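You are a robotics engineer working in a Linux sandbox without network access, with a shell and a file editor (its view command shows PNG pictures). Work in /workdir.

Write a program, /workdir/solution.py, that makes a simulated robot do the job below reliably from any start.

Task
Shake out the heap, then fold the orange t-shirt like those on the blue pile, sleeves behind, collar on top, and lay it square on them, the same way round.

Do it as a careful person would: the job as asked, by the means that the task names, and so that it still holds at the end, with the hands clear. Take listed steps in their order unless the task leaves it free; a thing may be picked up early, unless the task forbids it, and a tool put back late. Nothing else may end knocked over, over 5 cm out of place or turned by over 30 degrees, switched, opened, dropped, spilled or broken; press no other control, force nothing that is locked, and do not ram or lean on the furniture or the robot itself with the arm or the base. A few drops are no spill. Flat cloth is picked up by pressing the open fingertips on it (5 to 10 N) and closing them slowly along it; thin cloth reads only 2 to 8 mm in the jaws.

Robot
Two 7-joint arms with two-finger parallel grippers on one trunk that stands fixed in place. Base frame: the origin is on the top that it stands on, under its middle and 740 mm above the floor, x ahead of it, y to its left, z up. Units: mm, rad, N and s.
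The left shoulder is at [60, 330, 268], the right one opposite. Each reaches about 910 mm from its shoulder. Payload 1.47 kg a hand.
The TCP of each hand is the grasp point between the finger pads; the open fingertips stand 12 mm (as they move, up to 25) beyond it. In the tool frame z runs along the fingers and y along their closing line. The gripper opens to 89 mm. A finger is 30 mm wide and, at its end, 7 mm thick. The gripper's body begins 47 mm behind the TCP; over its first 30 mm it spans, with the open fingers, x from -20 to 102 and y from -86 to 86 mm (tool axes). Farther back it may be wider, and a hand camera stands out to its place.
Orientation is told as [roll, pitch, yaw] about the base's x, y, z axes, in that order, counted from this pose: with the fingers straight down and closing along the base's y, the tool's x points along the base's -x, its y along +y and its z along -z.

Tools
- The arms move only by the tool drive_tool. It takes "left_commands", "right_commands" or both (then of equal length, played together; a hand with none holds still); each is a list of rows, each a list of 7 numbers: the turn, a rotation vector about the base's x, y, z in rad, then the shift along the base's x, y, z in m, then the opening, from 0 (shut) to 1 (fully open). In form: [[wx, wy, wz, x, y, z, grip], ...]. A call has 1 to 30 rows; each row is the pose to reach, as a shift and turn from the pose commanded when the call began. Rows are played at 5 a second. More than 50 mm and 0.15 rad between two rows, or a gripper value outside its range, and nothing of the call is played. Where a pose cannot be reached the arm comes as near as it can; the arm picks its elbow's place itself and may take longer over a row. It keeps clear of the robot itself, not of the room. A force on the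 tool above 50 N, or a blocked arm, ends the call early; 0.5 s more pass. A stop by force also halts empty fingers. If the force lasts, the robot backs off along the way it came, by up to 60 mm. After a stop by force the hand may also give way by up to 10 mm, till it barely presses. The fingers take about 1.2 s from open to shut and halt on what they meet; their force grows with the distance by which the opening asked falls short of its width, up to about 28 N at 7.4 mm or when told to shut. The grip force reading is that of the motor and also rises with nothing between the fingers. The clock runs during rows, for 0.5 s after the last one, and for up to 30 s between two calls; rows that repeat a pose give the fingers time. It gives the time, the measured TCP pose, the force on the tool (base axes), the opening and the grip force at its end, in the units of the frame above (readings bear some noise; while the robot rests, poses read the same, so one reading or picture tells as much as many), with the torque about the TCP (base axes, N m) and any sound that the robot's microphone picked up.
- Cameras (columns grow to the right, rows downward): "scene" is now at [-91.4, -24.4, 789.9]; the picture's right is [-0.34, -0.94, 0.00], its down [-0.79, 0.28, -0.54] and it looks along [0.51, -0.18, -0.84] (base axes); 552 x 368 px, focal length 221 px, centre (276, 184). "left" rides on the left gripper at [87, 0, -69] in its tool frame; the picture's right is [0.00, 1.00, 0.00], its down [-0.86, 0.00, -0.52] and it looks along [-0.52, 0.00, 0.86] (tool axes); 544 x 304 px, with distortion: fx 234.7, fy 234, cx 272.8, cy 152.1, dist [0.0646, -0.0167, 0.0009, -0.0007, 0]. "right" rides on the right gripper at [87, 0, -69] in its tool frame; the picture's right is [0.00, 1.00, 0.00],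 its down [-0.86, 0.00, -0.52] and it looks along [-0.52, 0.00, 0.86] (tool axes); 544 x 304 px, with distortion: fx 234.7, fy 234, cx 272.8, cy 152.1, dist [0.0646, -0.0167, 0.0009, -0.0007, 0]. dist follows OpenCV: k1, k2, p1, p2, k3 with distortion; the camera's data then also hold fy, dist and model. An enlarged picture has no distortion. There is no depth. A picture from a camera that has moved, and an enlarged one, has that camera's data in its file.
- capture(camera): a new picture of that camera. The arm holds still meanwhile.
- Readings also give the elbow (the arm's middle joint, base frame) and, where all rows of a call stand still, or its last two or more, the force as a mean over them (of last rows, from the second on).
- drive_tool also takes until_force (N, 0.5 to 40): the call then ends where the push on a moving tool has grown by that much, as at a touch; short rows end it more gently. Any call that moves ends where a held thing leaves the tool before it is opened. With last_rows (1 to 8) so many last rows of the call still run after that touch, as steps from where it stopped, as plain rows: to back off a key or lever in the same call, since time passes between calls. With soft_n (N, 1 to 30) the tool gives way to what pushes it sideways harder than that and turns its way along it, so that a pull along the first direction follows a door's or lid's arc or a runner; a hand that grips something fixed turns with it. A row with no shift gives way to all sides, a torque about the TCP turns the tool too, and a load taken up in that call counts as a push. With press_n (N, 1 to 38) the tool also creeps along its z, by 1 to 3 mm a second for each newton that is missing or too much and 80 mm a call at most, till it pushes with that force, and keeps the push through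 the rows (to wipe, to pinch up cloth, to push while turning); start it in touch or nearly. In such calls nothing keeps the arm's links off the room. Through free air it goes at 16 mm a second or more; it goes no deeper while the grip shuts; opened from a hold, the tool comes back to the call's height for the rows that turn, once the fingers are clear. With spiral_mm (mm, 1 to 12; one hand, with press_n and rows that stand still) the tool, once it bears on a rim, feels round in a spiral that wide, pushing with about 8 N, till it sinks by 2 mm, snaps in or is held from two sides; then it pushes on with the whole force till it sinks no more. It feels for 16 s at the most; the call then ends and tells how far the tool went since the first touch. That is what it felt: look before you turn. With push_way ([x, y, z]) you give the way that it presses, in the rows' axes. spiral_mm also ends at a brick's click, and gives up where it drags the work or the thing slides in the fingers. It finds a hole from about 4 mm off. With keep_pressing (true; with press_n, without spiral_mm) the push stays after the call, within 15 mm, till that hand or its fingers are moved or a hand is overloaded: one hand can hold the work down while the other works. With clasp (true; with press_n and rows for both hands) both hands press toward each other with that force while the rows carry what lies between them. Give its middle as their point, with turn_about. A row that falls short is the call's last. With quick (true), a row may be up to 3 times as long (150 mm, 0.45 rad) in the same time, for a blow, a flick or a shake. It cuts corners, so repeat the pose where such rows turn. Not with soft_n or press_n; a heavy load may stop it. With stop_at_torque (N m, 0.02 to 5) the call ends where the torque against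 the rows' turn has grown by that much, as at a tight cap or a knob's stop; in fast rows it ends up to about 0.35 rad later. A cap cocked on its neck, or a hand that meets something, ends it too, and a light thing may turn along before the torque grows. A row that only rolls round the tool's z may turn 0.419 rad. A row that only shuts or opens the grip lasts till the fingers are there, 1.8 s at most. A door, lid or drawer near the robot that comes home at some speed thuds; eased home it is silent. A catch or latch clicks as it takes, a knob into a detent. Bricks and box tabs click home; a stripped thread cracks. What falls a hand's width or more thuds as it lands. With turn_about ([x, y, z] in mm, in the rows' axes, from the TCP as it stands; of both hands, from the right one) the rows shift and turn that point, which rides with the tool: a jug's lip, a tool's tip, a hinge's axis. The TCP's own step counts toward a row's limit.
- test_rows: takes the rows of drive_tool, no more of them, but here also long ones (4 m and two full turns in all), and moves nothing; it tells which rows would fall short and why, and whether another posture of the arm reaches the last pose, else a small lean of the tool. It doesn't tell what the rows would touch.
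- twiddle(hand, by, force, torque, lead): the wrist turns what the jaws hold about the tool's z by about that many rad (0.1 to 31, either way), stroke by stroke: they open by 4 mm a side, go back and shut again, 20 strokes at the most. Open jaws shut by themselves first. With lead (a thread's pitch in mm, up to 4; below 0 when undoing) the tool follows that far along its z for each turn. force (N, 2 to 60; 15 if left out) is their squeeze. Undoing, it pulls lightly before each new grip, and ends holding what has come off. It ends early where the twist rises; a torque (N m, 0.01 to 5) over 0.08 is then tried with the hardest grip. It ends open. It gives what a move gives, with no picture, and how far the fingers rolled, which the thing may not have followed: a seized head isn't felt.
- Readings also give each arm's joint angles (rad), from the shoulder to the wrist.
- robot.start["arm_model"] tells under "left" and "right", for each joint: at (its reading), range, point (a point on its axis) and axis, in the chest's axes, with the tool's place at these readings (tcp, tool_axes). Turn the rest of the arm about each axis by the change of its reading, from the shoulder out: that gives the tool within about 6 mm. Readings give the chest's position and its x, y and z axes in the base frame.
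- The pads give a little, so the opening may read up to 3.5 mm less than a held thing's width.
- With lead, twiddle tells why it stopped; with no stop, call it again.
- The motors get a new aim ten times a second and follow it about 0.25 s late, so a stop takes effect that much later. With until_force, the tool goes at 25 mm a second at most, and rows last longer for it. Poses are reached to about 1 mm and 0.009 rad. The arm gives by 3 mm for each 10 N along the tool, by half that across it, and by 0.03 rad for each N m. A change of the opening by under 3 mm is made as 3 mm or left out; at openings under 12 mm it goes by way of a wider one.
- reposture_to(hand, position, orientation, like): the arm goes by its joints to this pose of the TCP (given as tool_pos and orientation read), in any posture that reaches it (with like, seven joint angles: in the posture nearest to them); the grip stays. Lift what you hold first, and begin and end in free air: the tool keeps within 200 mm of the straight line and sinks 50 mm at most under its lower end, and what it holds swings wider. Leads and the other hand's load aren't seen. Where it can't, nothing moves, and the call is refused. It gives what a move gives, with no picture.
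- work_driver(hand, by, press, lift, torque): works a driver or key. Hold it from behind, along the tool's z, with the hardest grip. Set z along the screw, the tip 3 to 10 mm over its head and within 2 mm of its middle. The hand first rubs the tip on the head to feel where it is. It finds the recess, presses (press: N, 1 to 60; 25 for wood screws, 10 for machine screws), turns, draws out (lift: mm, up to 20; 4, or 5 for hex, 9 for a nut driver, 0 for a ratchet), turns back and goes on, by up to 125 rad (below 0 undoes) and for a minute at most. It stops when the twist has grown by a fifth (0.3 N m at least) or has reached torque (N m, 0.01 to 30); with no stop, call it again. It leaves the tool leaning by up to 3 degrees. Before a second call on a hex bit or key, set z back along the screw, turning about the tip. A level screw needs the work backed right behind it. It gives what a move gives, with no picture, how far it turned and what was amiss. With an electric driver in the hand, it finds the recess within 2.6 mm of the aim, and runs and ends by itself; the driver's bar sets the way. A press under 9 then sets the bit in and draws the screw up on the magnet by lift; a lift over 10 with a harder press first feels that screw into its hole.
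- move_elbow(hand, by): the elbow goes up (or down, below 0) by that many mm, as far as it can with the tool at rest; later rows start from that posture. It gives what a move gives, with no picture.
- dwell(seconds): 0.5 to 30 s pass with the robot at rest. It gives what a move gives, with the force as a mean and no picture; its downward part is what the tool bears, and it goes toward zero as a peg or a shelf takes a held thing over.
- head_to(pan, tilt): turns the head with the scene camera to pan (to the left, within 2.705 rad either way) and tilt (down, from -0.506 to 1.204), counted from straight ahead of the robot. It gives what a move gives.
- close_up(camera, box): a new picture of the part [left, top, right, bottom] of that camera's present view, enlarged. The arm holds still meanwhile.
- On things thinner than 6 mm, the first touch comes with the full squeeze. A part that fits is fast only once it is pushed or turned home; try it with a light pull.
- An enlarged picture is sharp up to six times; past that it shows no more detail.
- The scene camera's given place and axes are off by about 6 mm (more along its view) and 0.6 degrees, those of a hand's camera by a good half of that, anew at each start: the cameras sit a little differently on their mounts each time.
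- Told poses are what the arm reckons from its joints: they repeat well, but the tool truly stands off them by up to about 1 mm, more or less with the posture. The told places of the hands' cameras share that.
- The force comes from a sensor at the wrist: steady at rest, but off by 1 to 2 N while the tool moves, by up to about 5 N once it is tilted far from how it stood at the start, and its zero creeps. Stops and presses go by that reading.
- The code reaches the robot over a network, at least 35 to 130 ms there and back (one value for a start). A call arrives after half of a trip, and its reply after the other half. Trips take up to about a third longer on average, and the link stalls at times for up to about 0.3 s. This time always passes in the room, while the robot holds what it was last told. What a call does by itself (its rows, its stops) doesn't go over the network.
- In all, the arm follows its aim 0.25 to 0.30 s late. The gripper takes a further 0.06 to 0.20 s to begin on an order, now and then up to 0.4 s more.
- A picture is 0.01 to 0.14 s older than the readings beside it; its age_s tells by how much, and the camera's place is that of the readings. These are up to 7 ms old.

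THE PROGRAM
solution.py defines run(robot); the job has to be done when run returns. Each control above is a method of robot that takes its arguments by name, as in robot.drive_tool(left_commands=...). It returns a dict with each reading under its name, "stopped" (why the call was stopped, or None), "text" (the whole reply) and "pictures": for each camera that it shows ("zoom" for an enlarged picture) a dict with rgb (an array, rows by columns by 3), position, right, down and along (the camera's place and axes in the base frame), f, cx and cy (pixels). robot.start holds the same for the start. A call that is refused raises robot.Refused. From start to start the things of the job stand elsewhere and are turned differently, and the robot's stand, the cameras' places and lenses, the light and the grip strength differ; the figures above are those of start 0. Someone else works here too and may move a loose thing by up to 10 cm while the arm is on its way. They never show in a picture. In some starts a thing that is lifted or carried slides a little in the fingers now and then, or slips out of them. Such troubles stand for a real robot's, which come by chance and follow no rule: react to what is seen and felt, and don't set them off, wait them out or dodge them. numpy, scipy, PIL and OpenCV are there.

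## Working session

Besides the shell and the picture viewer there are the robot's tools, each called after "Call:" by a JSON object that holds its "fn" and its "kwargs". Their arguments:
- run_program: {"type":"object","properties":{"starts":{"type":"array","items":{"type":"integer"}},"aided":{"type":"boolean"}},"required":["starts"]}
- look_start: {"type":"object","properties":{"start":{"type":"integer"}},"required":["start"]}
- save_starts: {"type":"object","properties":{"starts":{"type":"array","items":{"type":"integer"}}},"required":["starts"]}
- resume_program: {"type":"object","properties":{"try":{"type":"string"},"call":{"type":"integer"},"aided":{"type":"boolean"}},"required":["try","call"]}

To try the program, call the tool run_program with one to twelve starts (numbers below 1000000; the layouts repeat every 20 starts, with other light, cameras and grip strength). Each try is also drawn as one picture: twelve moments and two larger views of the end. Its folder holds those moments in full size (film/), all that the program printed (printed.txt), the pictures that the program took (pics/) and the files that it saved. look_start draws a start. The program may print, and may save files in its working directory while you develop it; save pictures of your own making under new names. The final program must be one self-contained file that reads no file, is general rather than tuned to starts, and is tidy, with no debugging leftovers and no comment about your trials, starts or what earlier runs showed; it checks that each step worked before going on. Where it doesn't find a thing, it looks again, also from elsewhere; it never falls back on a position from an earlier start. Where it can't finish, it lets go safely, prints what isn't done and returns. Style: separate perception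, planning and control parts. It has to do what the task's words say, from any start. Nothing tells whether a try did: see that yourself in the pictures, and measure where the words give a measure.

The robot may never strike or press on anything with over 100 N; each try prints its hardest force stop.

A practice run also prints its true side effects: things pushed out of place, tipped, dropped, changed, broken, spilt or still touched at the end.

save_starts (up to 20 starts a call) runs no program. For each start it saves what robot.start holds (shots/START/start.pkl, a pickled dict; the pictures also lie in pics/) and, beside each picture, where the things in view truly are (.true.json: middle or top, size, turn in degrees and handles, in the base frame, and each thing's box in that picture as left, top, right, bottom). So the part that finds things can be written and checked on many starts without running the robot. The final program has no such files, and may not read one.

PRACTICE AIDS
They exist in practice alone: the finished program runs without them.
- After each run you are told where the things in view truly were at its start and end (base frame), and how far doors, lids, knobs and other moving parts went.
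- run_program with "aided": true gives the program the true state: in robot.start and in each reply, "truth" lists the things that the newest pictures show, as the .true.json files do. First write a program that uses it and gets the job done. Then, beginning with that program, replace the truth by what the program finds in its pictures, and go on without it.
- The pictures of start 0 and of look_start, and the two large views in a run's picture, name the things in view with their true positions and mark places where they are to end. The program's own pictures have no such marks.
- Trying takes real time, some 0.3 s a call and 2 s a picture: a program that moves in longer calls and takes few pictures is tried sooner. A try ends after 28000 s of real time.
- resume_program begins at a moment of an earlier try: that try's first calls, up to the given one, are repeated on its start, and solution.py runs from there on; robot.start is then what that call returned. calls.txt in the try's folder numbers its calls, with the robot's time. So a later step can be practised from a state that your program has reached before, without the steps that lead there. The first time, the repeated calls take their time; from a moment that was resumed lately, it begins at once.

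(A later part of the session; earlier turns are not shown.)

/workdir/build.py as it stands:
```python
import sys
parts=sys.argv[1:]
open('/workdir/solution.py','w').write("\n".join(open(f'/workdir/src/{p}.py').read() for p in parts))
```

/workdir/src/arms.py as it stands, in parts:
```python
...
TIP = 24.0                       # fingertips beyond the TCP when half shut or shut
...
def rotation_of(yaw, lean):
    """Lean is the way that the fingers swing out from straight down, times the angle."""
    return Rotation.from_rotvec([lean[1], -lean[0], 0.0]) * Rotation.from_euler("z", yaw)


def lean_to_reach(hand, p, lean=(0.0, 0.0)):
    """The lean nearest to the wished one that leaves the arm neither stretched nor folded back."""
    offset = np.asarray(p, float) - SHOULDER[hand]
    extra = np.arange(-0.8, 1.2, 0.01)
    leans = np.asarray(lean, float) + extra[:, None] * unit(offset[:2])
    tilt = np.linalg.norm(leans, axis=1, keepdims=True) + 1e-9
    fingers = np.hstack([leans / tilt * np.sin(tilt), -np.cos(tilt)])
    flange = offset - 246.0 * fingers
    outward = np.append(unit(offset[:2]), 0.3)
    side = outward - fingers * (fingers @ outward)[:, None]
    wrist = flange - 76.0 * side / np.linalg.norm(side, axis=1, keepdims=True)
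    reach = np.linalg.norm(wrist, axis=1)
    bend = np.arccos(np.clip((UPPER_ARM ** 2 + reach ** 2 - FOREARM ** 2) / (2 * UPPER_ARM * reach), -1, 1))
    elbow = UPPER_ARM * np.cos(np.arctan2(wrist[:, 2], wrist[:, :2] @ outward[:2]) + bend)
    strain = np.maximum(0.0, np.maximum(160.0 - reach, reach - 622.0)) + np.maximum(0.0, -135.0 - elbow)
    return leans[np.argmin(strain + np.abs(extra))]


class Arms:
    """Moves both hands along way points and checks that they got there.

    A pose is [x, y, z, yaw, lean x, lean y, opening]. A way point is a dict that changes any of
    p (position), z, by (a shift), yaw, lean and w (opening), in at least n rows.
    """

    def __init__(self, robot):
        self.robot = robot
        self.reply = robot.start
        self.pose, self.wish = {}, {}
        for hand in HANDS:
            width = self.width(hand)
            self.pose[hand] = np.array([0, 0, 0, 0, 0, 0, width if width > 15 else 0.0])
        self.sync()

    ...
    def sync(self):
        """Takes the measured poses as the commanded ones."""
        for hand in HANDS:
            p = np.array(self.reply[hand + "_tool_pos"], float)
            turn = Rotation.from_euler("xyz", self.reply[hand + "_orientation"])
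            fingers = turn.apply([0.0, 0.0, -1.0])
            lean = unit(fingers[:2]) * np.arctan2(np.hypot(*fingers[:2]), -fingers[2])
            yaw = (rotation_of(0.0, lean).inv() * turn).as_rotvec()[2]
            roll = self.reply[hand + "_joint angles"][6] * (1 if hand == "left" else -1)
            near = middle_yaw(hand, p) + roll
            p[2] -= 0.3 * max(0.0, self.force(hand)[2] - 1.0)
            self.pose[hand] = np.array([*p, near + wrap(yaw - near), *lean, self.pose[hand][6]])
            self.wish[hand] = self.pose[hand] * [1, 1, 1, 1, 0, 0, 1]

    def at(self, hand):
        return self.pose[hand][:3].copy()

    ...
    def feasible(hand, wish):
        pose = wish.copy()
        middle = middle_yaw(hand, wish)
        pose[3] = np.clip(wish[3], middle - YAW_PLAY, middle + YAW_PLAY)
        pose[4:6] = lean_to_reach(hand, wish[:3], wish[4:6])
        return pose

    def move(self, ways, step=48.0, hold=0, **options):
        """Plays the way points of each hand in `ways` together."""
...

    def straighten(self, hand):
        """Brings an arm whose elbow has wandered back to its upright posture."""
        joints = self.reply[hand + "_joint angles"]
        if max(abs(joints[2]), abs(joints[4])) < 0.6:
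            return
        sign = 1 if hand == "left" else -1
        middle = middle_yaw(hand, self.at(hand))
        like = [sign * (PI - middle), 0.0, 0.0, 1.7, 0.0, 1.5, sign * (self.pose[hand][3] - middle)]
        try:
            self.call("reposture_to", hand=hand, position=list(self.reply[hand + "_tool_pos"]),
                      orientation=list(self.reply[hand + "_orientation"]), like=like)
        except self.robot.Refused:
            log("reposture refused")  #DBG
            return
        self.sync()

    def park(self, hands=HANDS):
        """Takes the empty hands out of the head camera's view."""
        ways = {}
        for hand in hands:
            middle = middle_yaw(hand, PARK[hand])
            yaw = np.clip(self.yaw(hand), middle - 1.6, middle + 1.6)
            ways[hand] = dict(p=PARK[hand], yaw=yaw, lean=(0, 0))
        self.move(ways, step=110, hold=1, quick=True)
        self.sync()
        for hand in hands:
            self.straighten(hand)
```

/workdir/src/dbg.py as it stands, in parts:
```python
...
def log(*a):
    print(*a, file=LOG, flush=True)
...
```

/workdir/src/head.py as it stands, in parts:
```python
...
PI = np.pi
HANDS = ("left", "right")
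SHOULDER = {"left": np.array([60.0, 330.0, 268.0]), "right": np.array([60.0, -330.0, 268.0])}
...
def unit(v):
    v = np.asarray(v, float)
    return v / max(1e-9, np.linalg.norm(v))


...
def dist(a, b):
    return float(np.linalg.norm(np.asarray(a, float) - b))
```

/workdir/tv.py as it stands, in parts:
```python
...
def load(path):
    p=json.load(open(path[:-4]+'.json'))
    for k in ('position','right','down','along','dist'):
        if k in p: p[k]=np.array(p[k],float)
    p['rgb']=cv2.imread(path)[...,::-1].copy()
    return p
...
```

View /workdir/tmp/dr.png

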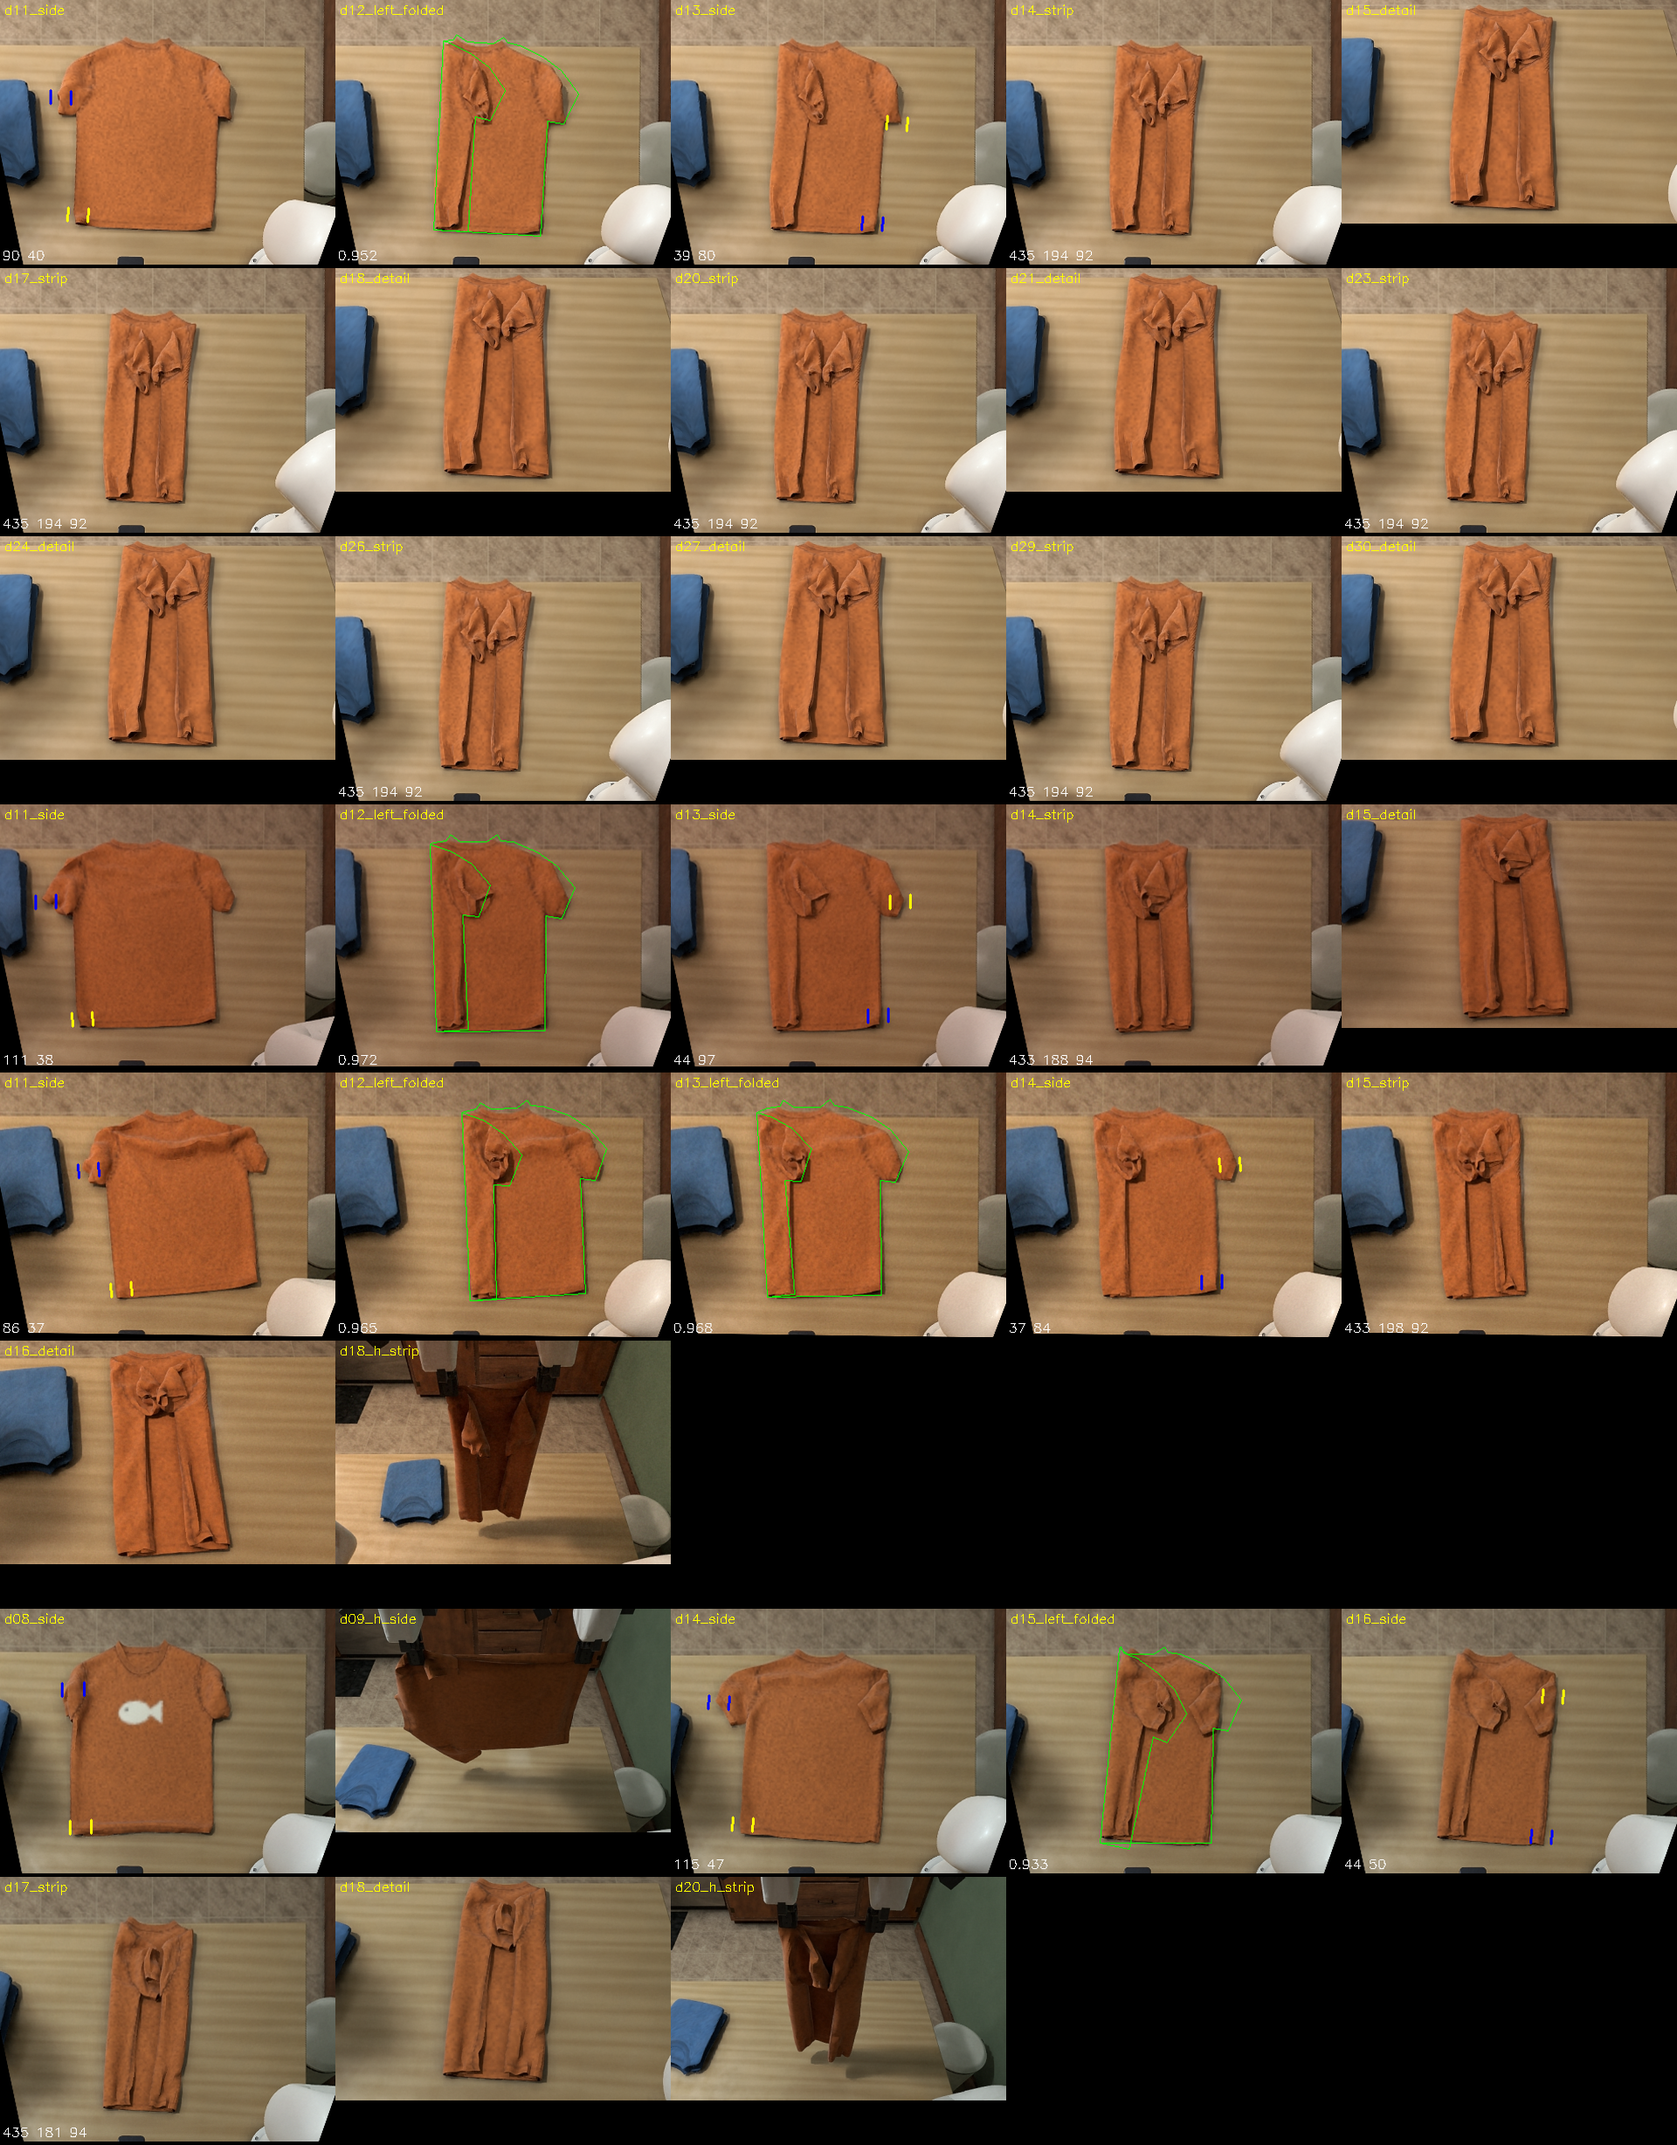

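```bash
cd /workdir && cp -r src src_011 && python3 - <<'EOF'
import re
p='/workdir/src/arms.py'
s=open(p).read()
s=s.replace('''def lean_to_reach(''','''def tip_shift(lean):
    """How far the TCP moves when an upright hand leans about its fingertips."""
    return TIP * (rotation_of(0.0, lean).apply([0.0, 0.0, 1.0]) - (0.0, 0.0, 1.0))


def lean_to_reach(''')
s=s.replace('''    A pose is [x, y, z, yaw, lean x, lean y, opening]. A way point is a dict that changes any of
    p (position), z, by (a shift), yaw, lean and w (opening), in at least n rows.
''','''    A pose is [x, y, z, yaw, lean x, lean y, opening]. A wish is the same for an upright hand,
    which then leans about its fingertips. A way point is a dict that changes any of the wish's
    p (position), z, by (a shift), yaw, lean and w (opening), in at least n rows.
''')
s=s.replace('''        self.pose, self.wish = {}, {}
        for hand in HANDS:
            width = self.width(hand)
            self.pose[hand] = np.array([0, 0, 0, 0, 0, 0, width if width > 15 else 0.0])
''','''        self.pose = {hand: np.append(np.zeros(6), self.width(hand)) for hand in HANDS}
        self.wish = {hand: np.zeros(7) for hand in HANDS}
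''')
s=s.replace('''            self.wish[hand] = self.pose[hand] * [1, 1, 1, 1, 0, 0, 1]
''','''            self.wish[hand] = np.array([*(p - tip_shift(lean)), self.pose[hand][3],
                                        *self.wish[hand][4:6], self.pose[hand][6]])
''')
s=s.replace("return self.pose[hand][:3].copy()","return self.wish[hand][:3].copy()")
s=s.replace('''        pose[4:6] = lean_to_reach(hand, wish[:3], wish[4:6])
''','''        pose[4:6] = lean_to_reach(hand, wish[:3], wish[4:6])
        pose[:3] += tip_shift(pose[4:6])
''')
s=s.replace('''    def straighten(self''','''    def travel(self, goals, then=(), hold=1):
        """Swings empty hands round their shoulders to their goals, and on through further way points."""
        ways = {}
        for hand, goal in goals.items():
            first, last = self.wish[hand], np.array([*goal["p"], goal["yaw"]])
            ends = [p[:2] - SHOULDER[hand][:2] for p in (first, last)]
            radii = np.linalg.norm(ends, axis=1)
            halfway = (first[:4] + last) / 2
            bearing = unit(unit(ends[0]) + unit(ends[1]))
            if np.linalg.norm(ends[0] + ends[1]) / 2 < 330:
                halfway[:2] = SHOULDER[hand][:2] + bearing * min(330, radii.max())
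            ways[hand] = [dict(goal, p=halfway[:3], yaw=halfway[3]), goal, *then]
        self.move(ways, step=110, hold=hold, quick=True)

    def straighten(self''')
s=s.replace('''        self.move(ways, step=110, hold=1, quick=True)
        self.sync()''','''        self.travel(ways)
        self.sync()''')
open(p,'w').write(s)
EOF
cat > src/x_clear.py <<'EOF'
def run(robot):
    arms = Arms(robot)
    arms.park()
    arms.travel({"left": dict(p=(560, 130, 200), yaw=1.5*PI, lean=(0,0), w=42), "right": dict(p=(560, -130, 200), yaw=1.5*PI, lean=(0,0), w=42)}, hold=2)
    def test(span, ll, lr):
        rows = {}
        for hand, sign, l in (("left", 1, ll), ("right", -1, lr)):
            w = arms.wish[hand].copy(); w[1] = sign * span / 2; w[4:6] = (0, -sign * l)
            pose = arms.feasible(hand, w)
            turn = (rotation_of(pose[3], pose[4:6]) * rotation_of(arms.pose[hand][3], arms.pose[hand][4:6]).inv()).as_rotvec()
            rows[hand + "_commands"] = [[float(v) for v in (*turn, *((pose[:3] - arms.pose[hand][:3]) / 1000), 0.47)]]
        r = robot.test_rows(**rows)
        log(span, ll, lr, r["text"][:300].replace("\n", " "))
    for span in (160,):
        for ll, lr in ((0,0),(0.1,0.1),(0.15,0.15),(0.2,0.2),(0,0.3),(0.3,0)):
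            test(span, ll, lr)
    for ll, lr in ((0,0),(0.08,0.08),(0.14,0.14),(0.2,0.2),(0,0.25),(0.25,0)):
        try:
            arms.move({"left": dict(p=(560, 120, 200), lean=(0,-ll)), "right": dict(p=(560, -120, 200), lean=(0, lr))}, hold=1)
            arms.move({"left": dict(p=(560, 60, 200), n=20), "right": dict(p=(560, -60, 200), n=20)}, hold=1)
        except Trouble as t:
            log("T", t)
        arms.sync()
        log("RES", ll, lr, dist(arms.at("left"), arms.at("right")))
    log(robot.start["arm_model"]["left"])
EOF
python3 build.py head dbg see plan arms x_clear
```

```text
(no output)
```

Call:
{"fn": "run_program", "kwargs": {"starts": [0], "aided": true}}

```text
start 0: the program ran to its end; ended at 45 s after 21 calls; force stops 0; side effects: none; picture: runs/012_start0/film.png
truly, at the start (base frame, mm): orange t-shirt middle [392.0, -119.0, 32.0], its own corners (two of the hem, then the upper outer ends) [[471.0, -115.0, 1.0], [399.0, -124.0, 1.0], [343.0, -21.0, 1.0], [447.0, -196.0, 1.0]], the middle of its top edge [308.0, -97.0, 5.0], 20% lying open
truly, at the end (base frame, mm): orange t-shirt middle [392.0, -119.0, 32.0], its own corners (two of the hem, then the upper outer ends) [[471.0, -115.0, 1.0], [399.0, -124.0, 1.0], [343.0, -21.0, 1.0], [447.0, -196.0, 1.0]], the middle of its top edge [308.0, -97.0, 5.0], 20% lying open; folded blue t-shirt middle [375.0, 380.0, 31.0], turned 124.0 degrees; folded blue t-shirt middle [371.0, 375.0, 10.0], turned 121.0 degrees
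```

```bash
cd /workdir && cut -c1-330 runs/012_start0/log.txt; cat runs/012_start0/calls.txt | head -8; python3 -c "
import json;d=json.load(open('shots/0/pics/000_scene.true.json'));print(json.dumps(d)[:1800])"
```

```text
[1] drive_tool t=2.8 real=3  |l 381 480 300 F 0.0 0.1 0.0 w88.8 q 0.1 -0.5 -0.4 2.2 -0.2 1.3 -1.4 |r 380 -480 300 F -0.1 0.0 -0.2 w88.8 q -0.8 -0.4 0.3 2.2 0.1 1.3 1.5
[2] drive_tool t=5.9 real=4  |l 523 201 220 F -0.3 -0.3 0.0 w42.0 q 0.1 0.0 0.2 2.0 -0.0 1.1 1.3 |r 524 -200 220 F -0.1 0.0 -0.1 w41.6 q -0.1 0.1 0.4 2.0 -0.0 1.1 -0.6
[3] drive_tool t=7.4 real=2  |l 559 131 200 F -0.2 0.3 -0.1 w42.0 q 0.2 0.3 0.2 1.8 -0.1 1.1 2.0 |r 560 -131 200 F -0.1 0.1 -0.1 w41.6 q -0.1 0.3 0.6 1.8 -0.2 1.1 -1.1
160 0 0 every row is in reach
160 0.1 0.1 every row is in reach
160 0.15 0.15 every row is in reach
160 0.2 0.2 every row is in reach
160 0 0.3 every row is in reach
160 0.3 0 every row is in reach
[4] drive_tool t=9.1 real=1  |l 558 121 200 F -0.1 -0.1 -0.1 w42.0 q 0.2 0.3 0.2 1.8 -0.1 1.1 2.0 |r 560 -120 200 F 0.1 0.0 0.0 w41.6 q -0.1 0.3 0.6 1.8 -0.2 1.1 -1.0
[5] drive_tool t=14.0 real=5  |l 565 78 200 F -0.1 23.7 0.5 w42.0 q 0.2 0.3 0.2 1.7 -0.0 1.1 2.1 |r 567 -77 198 F -0.2 -23.9 -0.6 w41.6 q -0.0 0.4 0.6 1.7 -0.2 1.1 -1.0
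RES 0 0 152.29444318354422
[6] drive_tool t=15.2 real=2  |l 554 104 200 F -0.1 0.2 0.0 w42.0 q 0.2 0.3 0.2 1.8 -0.0 1.1 2.0 |r 553 -106 203 F 0.0 0.0 0.0 w41.6 q -0.1 0.3 0.6 1.8 -0.1 1.1 -1.0
[7] drive_tool t=20.0 real=6  |l 564 72 200 F -0.2 13.9 0.5 w42.0 q 0.2 0.3 0.2 1.7 0.0 1.0 2.0 |r 564 -71 198 F 0.1 -13.6 -0.6 w41.6 q -0.1 0.4 0.6 1.7 -0.1 1.0 -1.0
RES 0.08 0.08 137.02344860093513
[8] drive_tool t=22.1 real=3  |l 556 114 200 F -0.2 0.2 -0.5 w42.0 q 0.2 0.2 0.2 1.8 0.1 1.0 1.9 |r 556 -114 201 F -0.1 -0.2 0.1 w41.6 q -0.1 0.3 0.6 1.8 -0.1 1.0 -1.1
[9] drive_tool t=26.9 real=5  |l 562 66 200 F 0.4 6.5 0.2 w42.0 q 0.2 0.3 0.2 1.8 0.1 1.0 2.0 |r 562 -67 199 F -0.9 -6.5 -0.5 w41.6 q -0.1 0.3 0.6 1.8 -0.1 1.0 -1.1
RES 0.14 0.14 125.6002485258074
[10] drive_tool t=28.2 real=2  |l 558 122 199 F 0.2 0.3 -0.1 w42.0 q 0.1 0.2 0.2 1.9 0.1 1.0 1.8 |r 558 -122 200 F -0.3 0.0 0.1 w41.6 q -0.2 0.3 0.6 1.9 0.0 1.0 -1.2
[11] drive_tool t=33.1 real=5  |l 559 62 199 F -0.4 3.3 0.0 w42.0 q 0.2 0.3 0.2 1.8 0.1 1.0 2.0 |r 559 -63 200 F 0.0 -3.0 0.0 w41.6 q -0.1 0.3 0.6 1.8 -0.0 1.0 -1.1
RES 0.2 0.2 116.35994608632679
[12] drive_tool t=34.4 real=2  |l 559 119 200 F 0.1 0.0 -0.2 w42.0 q 0.2 0.3 0.2 1.8 -0.1 1.1 2.0 |r 558 -124 200 F -0.2 0.1 0.2 w41.6 q -0.2 0.2 0.6 1.9 0.1 1.0 -1.3
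[13] drive_tool t=39.2 real=6  |l 562 64 200 F 0.5 9.2 0.9 w42.0 q 0.3 0.3 0.2 1.7 -0.1 1.1 2.1 |r 562 -70 199 F -0.7 -9.4 -0.7 w41.6 q -0.1 0.3 0.6 1.8 0.1 0.9 -1.2
RES 0 0.25 126.92034713779587
[14] drive_tool t=40.5 real=2  |l 557 121 200 F -0.2 0.0 -0.1 w42.0 q 0.1 0.2 0.2 1.9 0.2 1.0 1.8 |r 557 -115 201 F -0.3 -0.2 0.1 w41.6 q -0.1 0.3 0.5 1.8 -0.2 1.1 -1.0
[15] drive_tool t=45.4 real=5  |l 558 61 202 F -0.6 4.1 3.9 w42.0 q 0.2 0.3 0.2 1.8 0.2 1.0 1.9 |r 558 -57 197 F 0.4 -4.0 -4.0 w41.6 q 0.1 0.4 0.5 1.7 -0.2 1.2 -0.9
RES 0.25 0 113.33990516388188
{'at': [0.77056, 0.08412, 0.09547, 1.6448, -0.00785, 1.41267, -2.27504], 'range': [[-3.05433, 3.05433], [-2.02458, 2.05949], [-3.05433, 3.05433], [-0.05236, 3.15905], [-3.05433, 3.05433], [-1.65806, 3.10669], [-3.05433, 3.05433]], 'point': [[60.0, 330.0, 0.0], [60.0, 330.0, 0.0], [77.7, 312.8, 292.0], [111.6, 273.0, 287.6], [338
1 2.8 s drive_tool
2 5.9 s drive_tool
3 7.4 s drive_tool
4 7.5 s test_rows
5 7.6 s test_rows
6 7.7 s test_rows
7 7.8 s test_rows
8 7.9 s test_rows
{"time_s": 0.0, "things": [{"name": "orange t-shirt", "centre": [392.0, -119.0, 32.0], "corners": [[493.0, -170.0, 4.0], [344.0, -2.0, 8.0], [294.0, -75.0, 2.0], [463.0, -219.0, 4.0]], "top_z": 111.0, "own_corners": [[471.0, -115.0, 1.0], [399.0, -124.0, 1.0], [343.0, -21.0, 1.0], [447.0, -196.0, 1.0]], "lies_open": 0.2, "neck": [308.0, -97.0, 5.0], "box": [235, 163, 281, 209]}]}
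```

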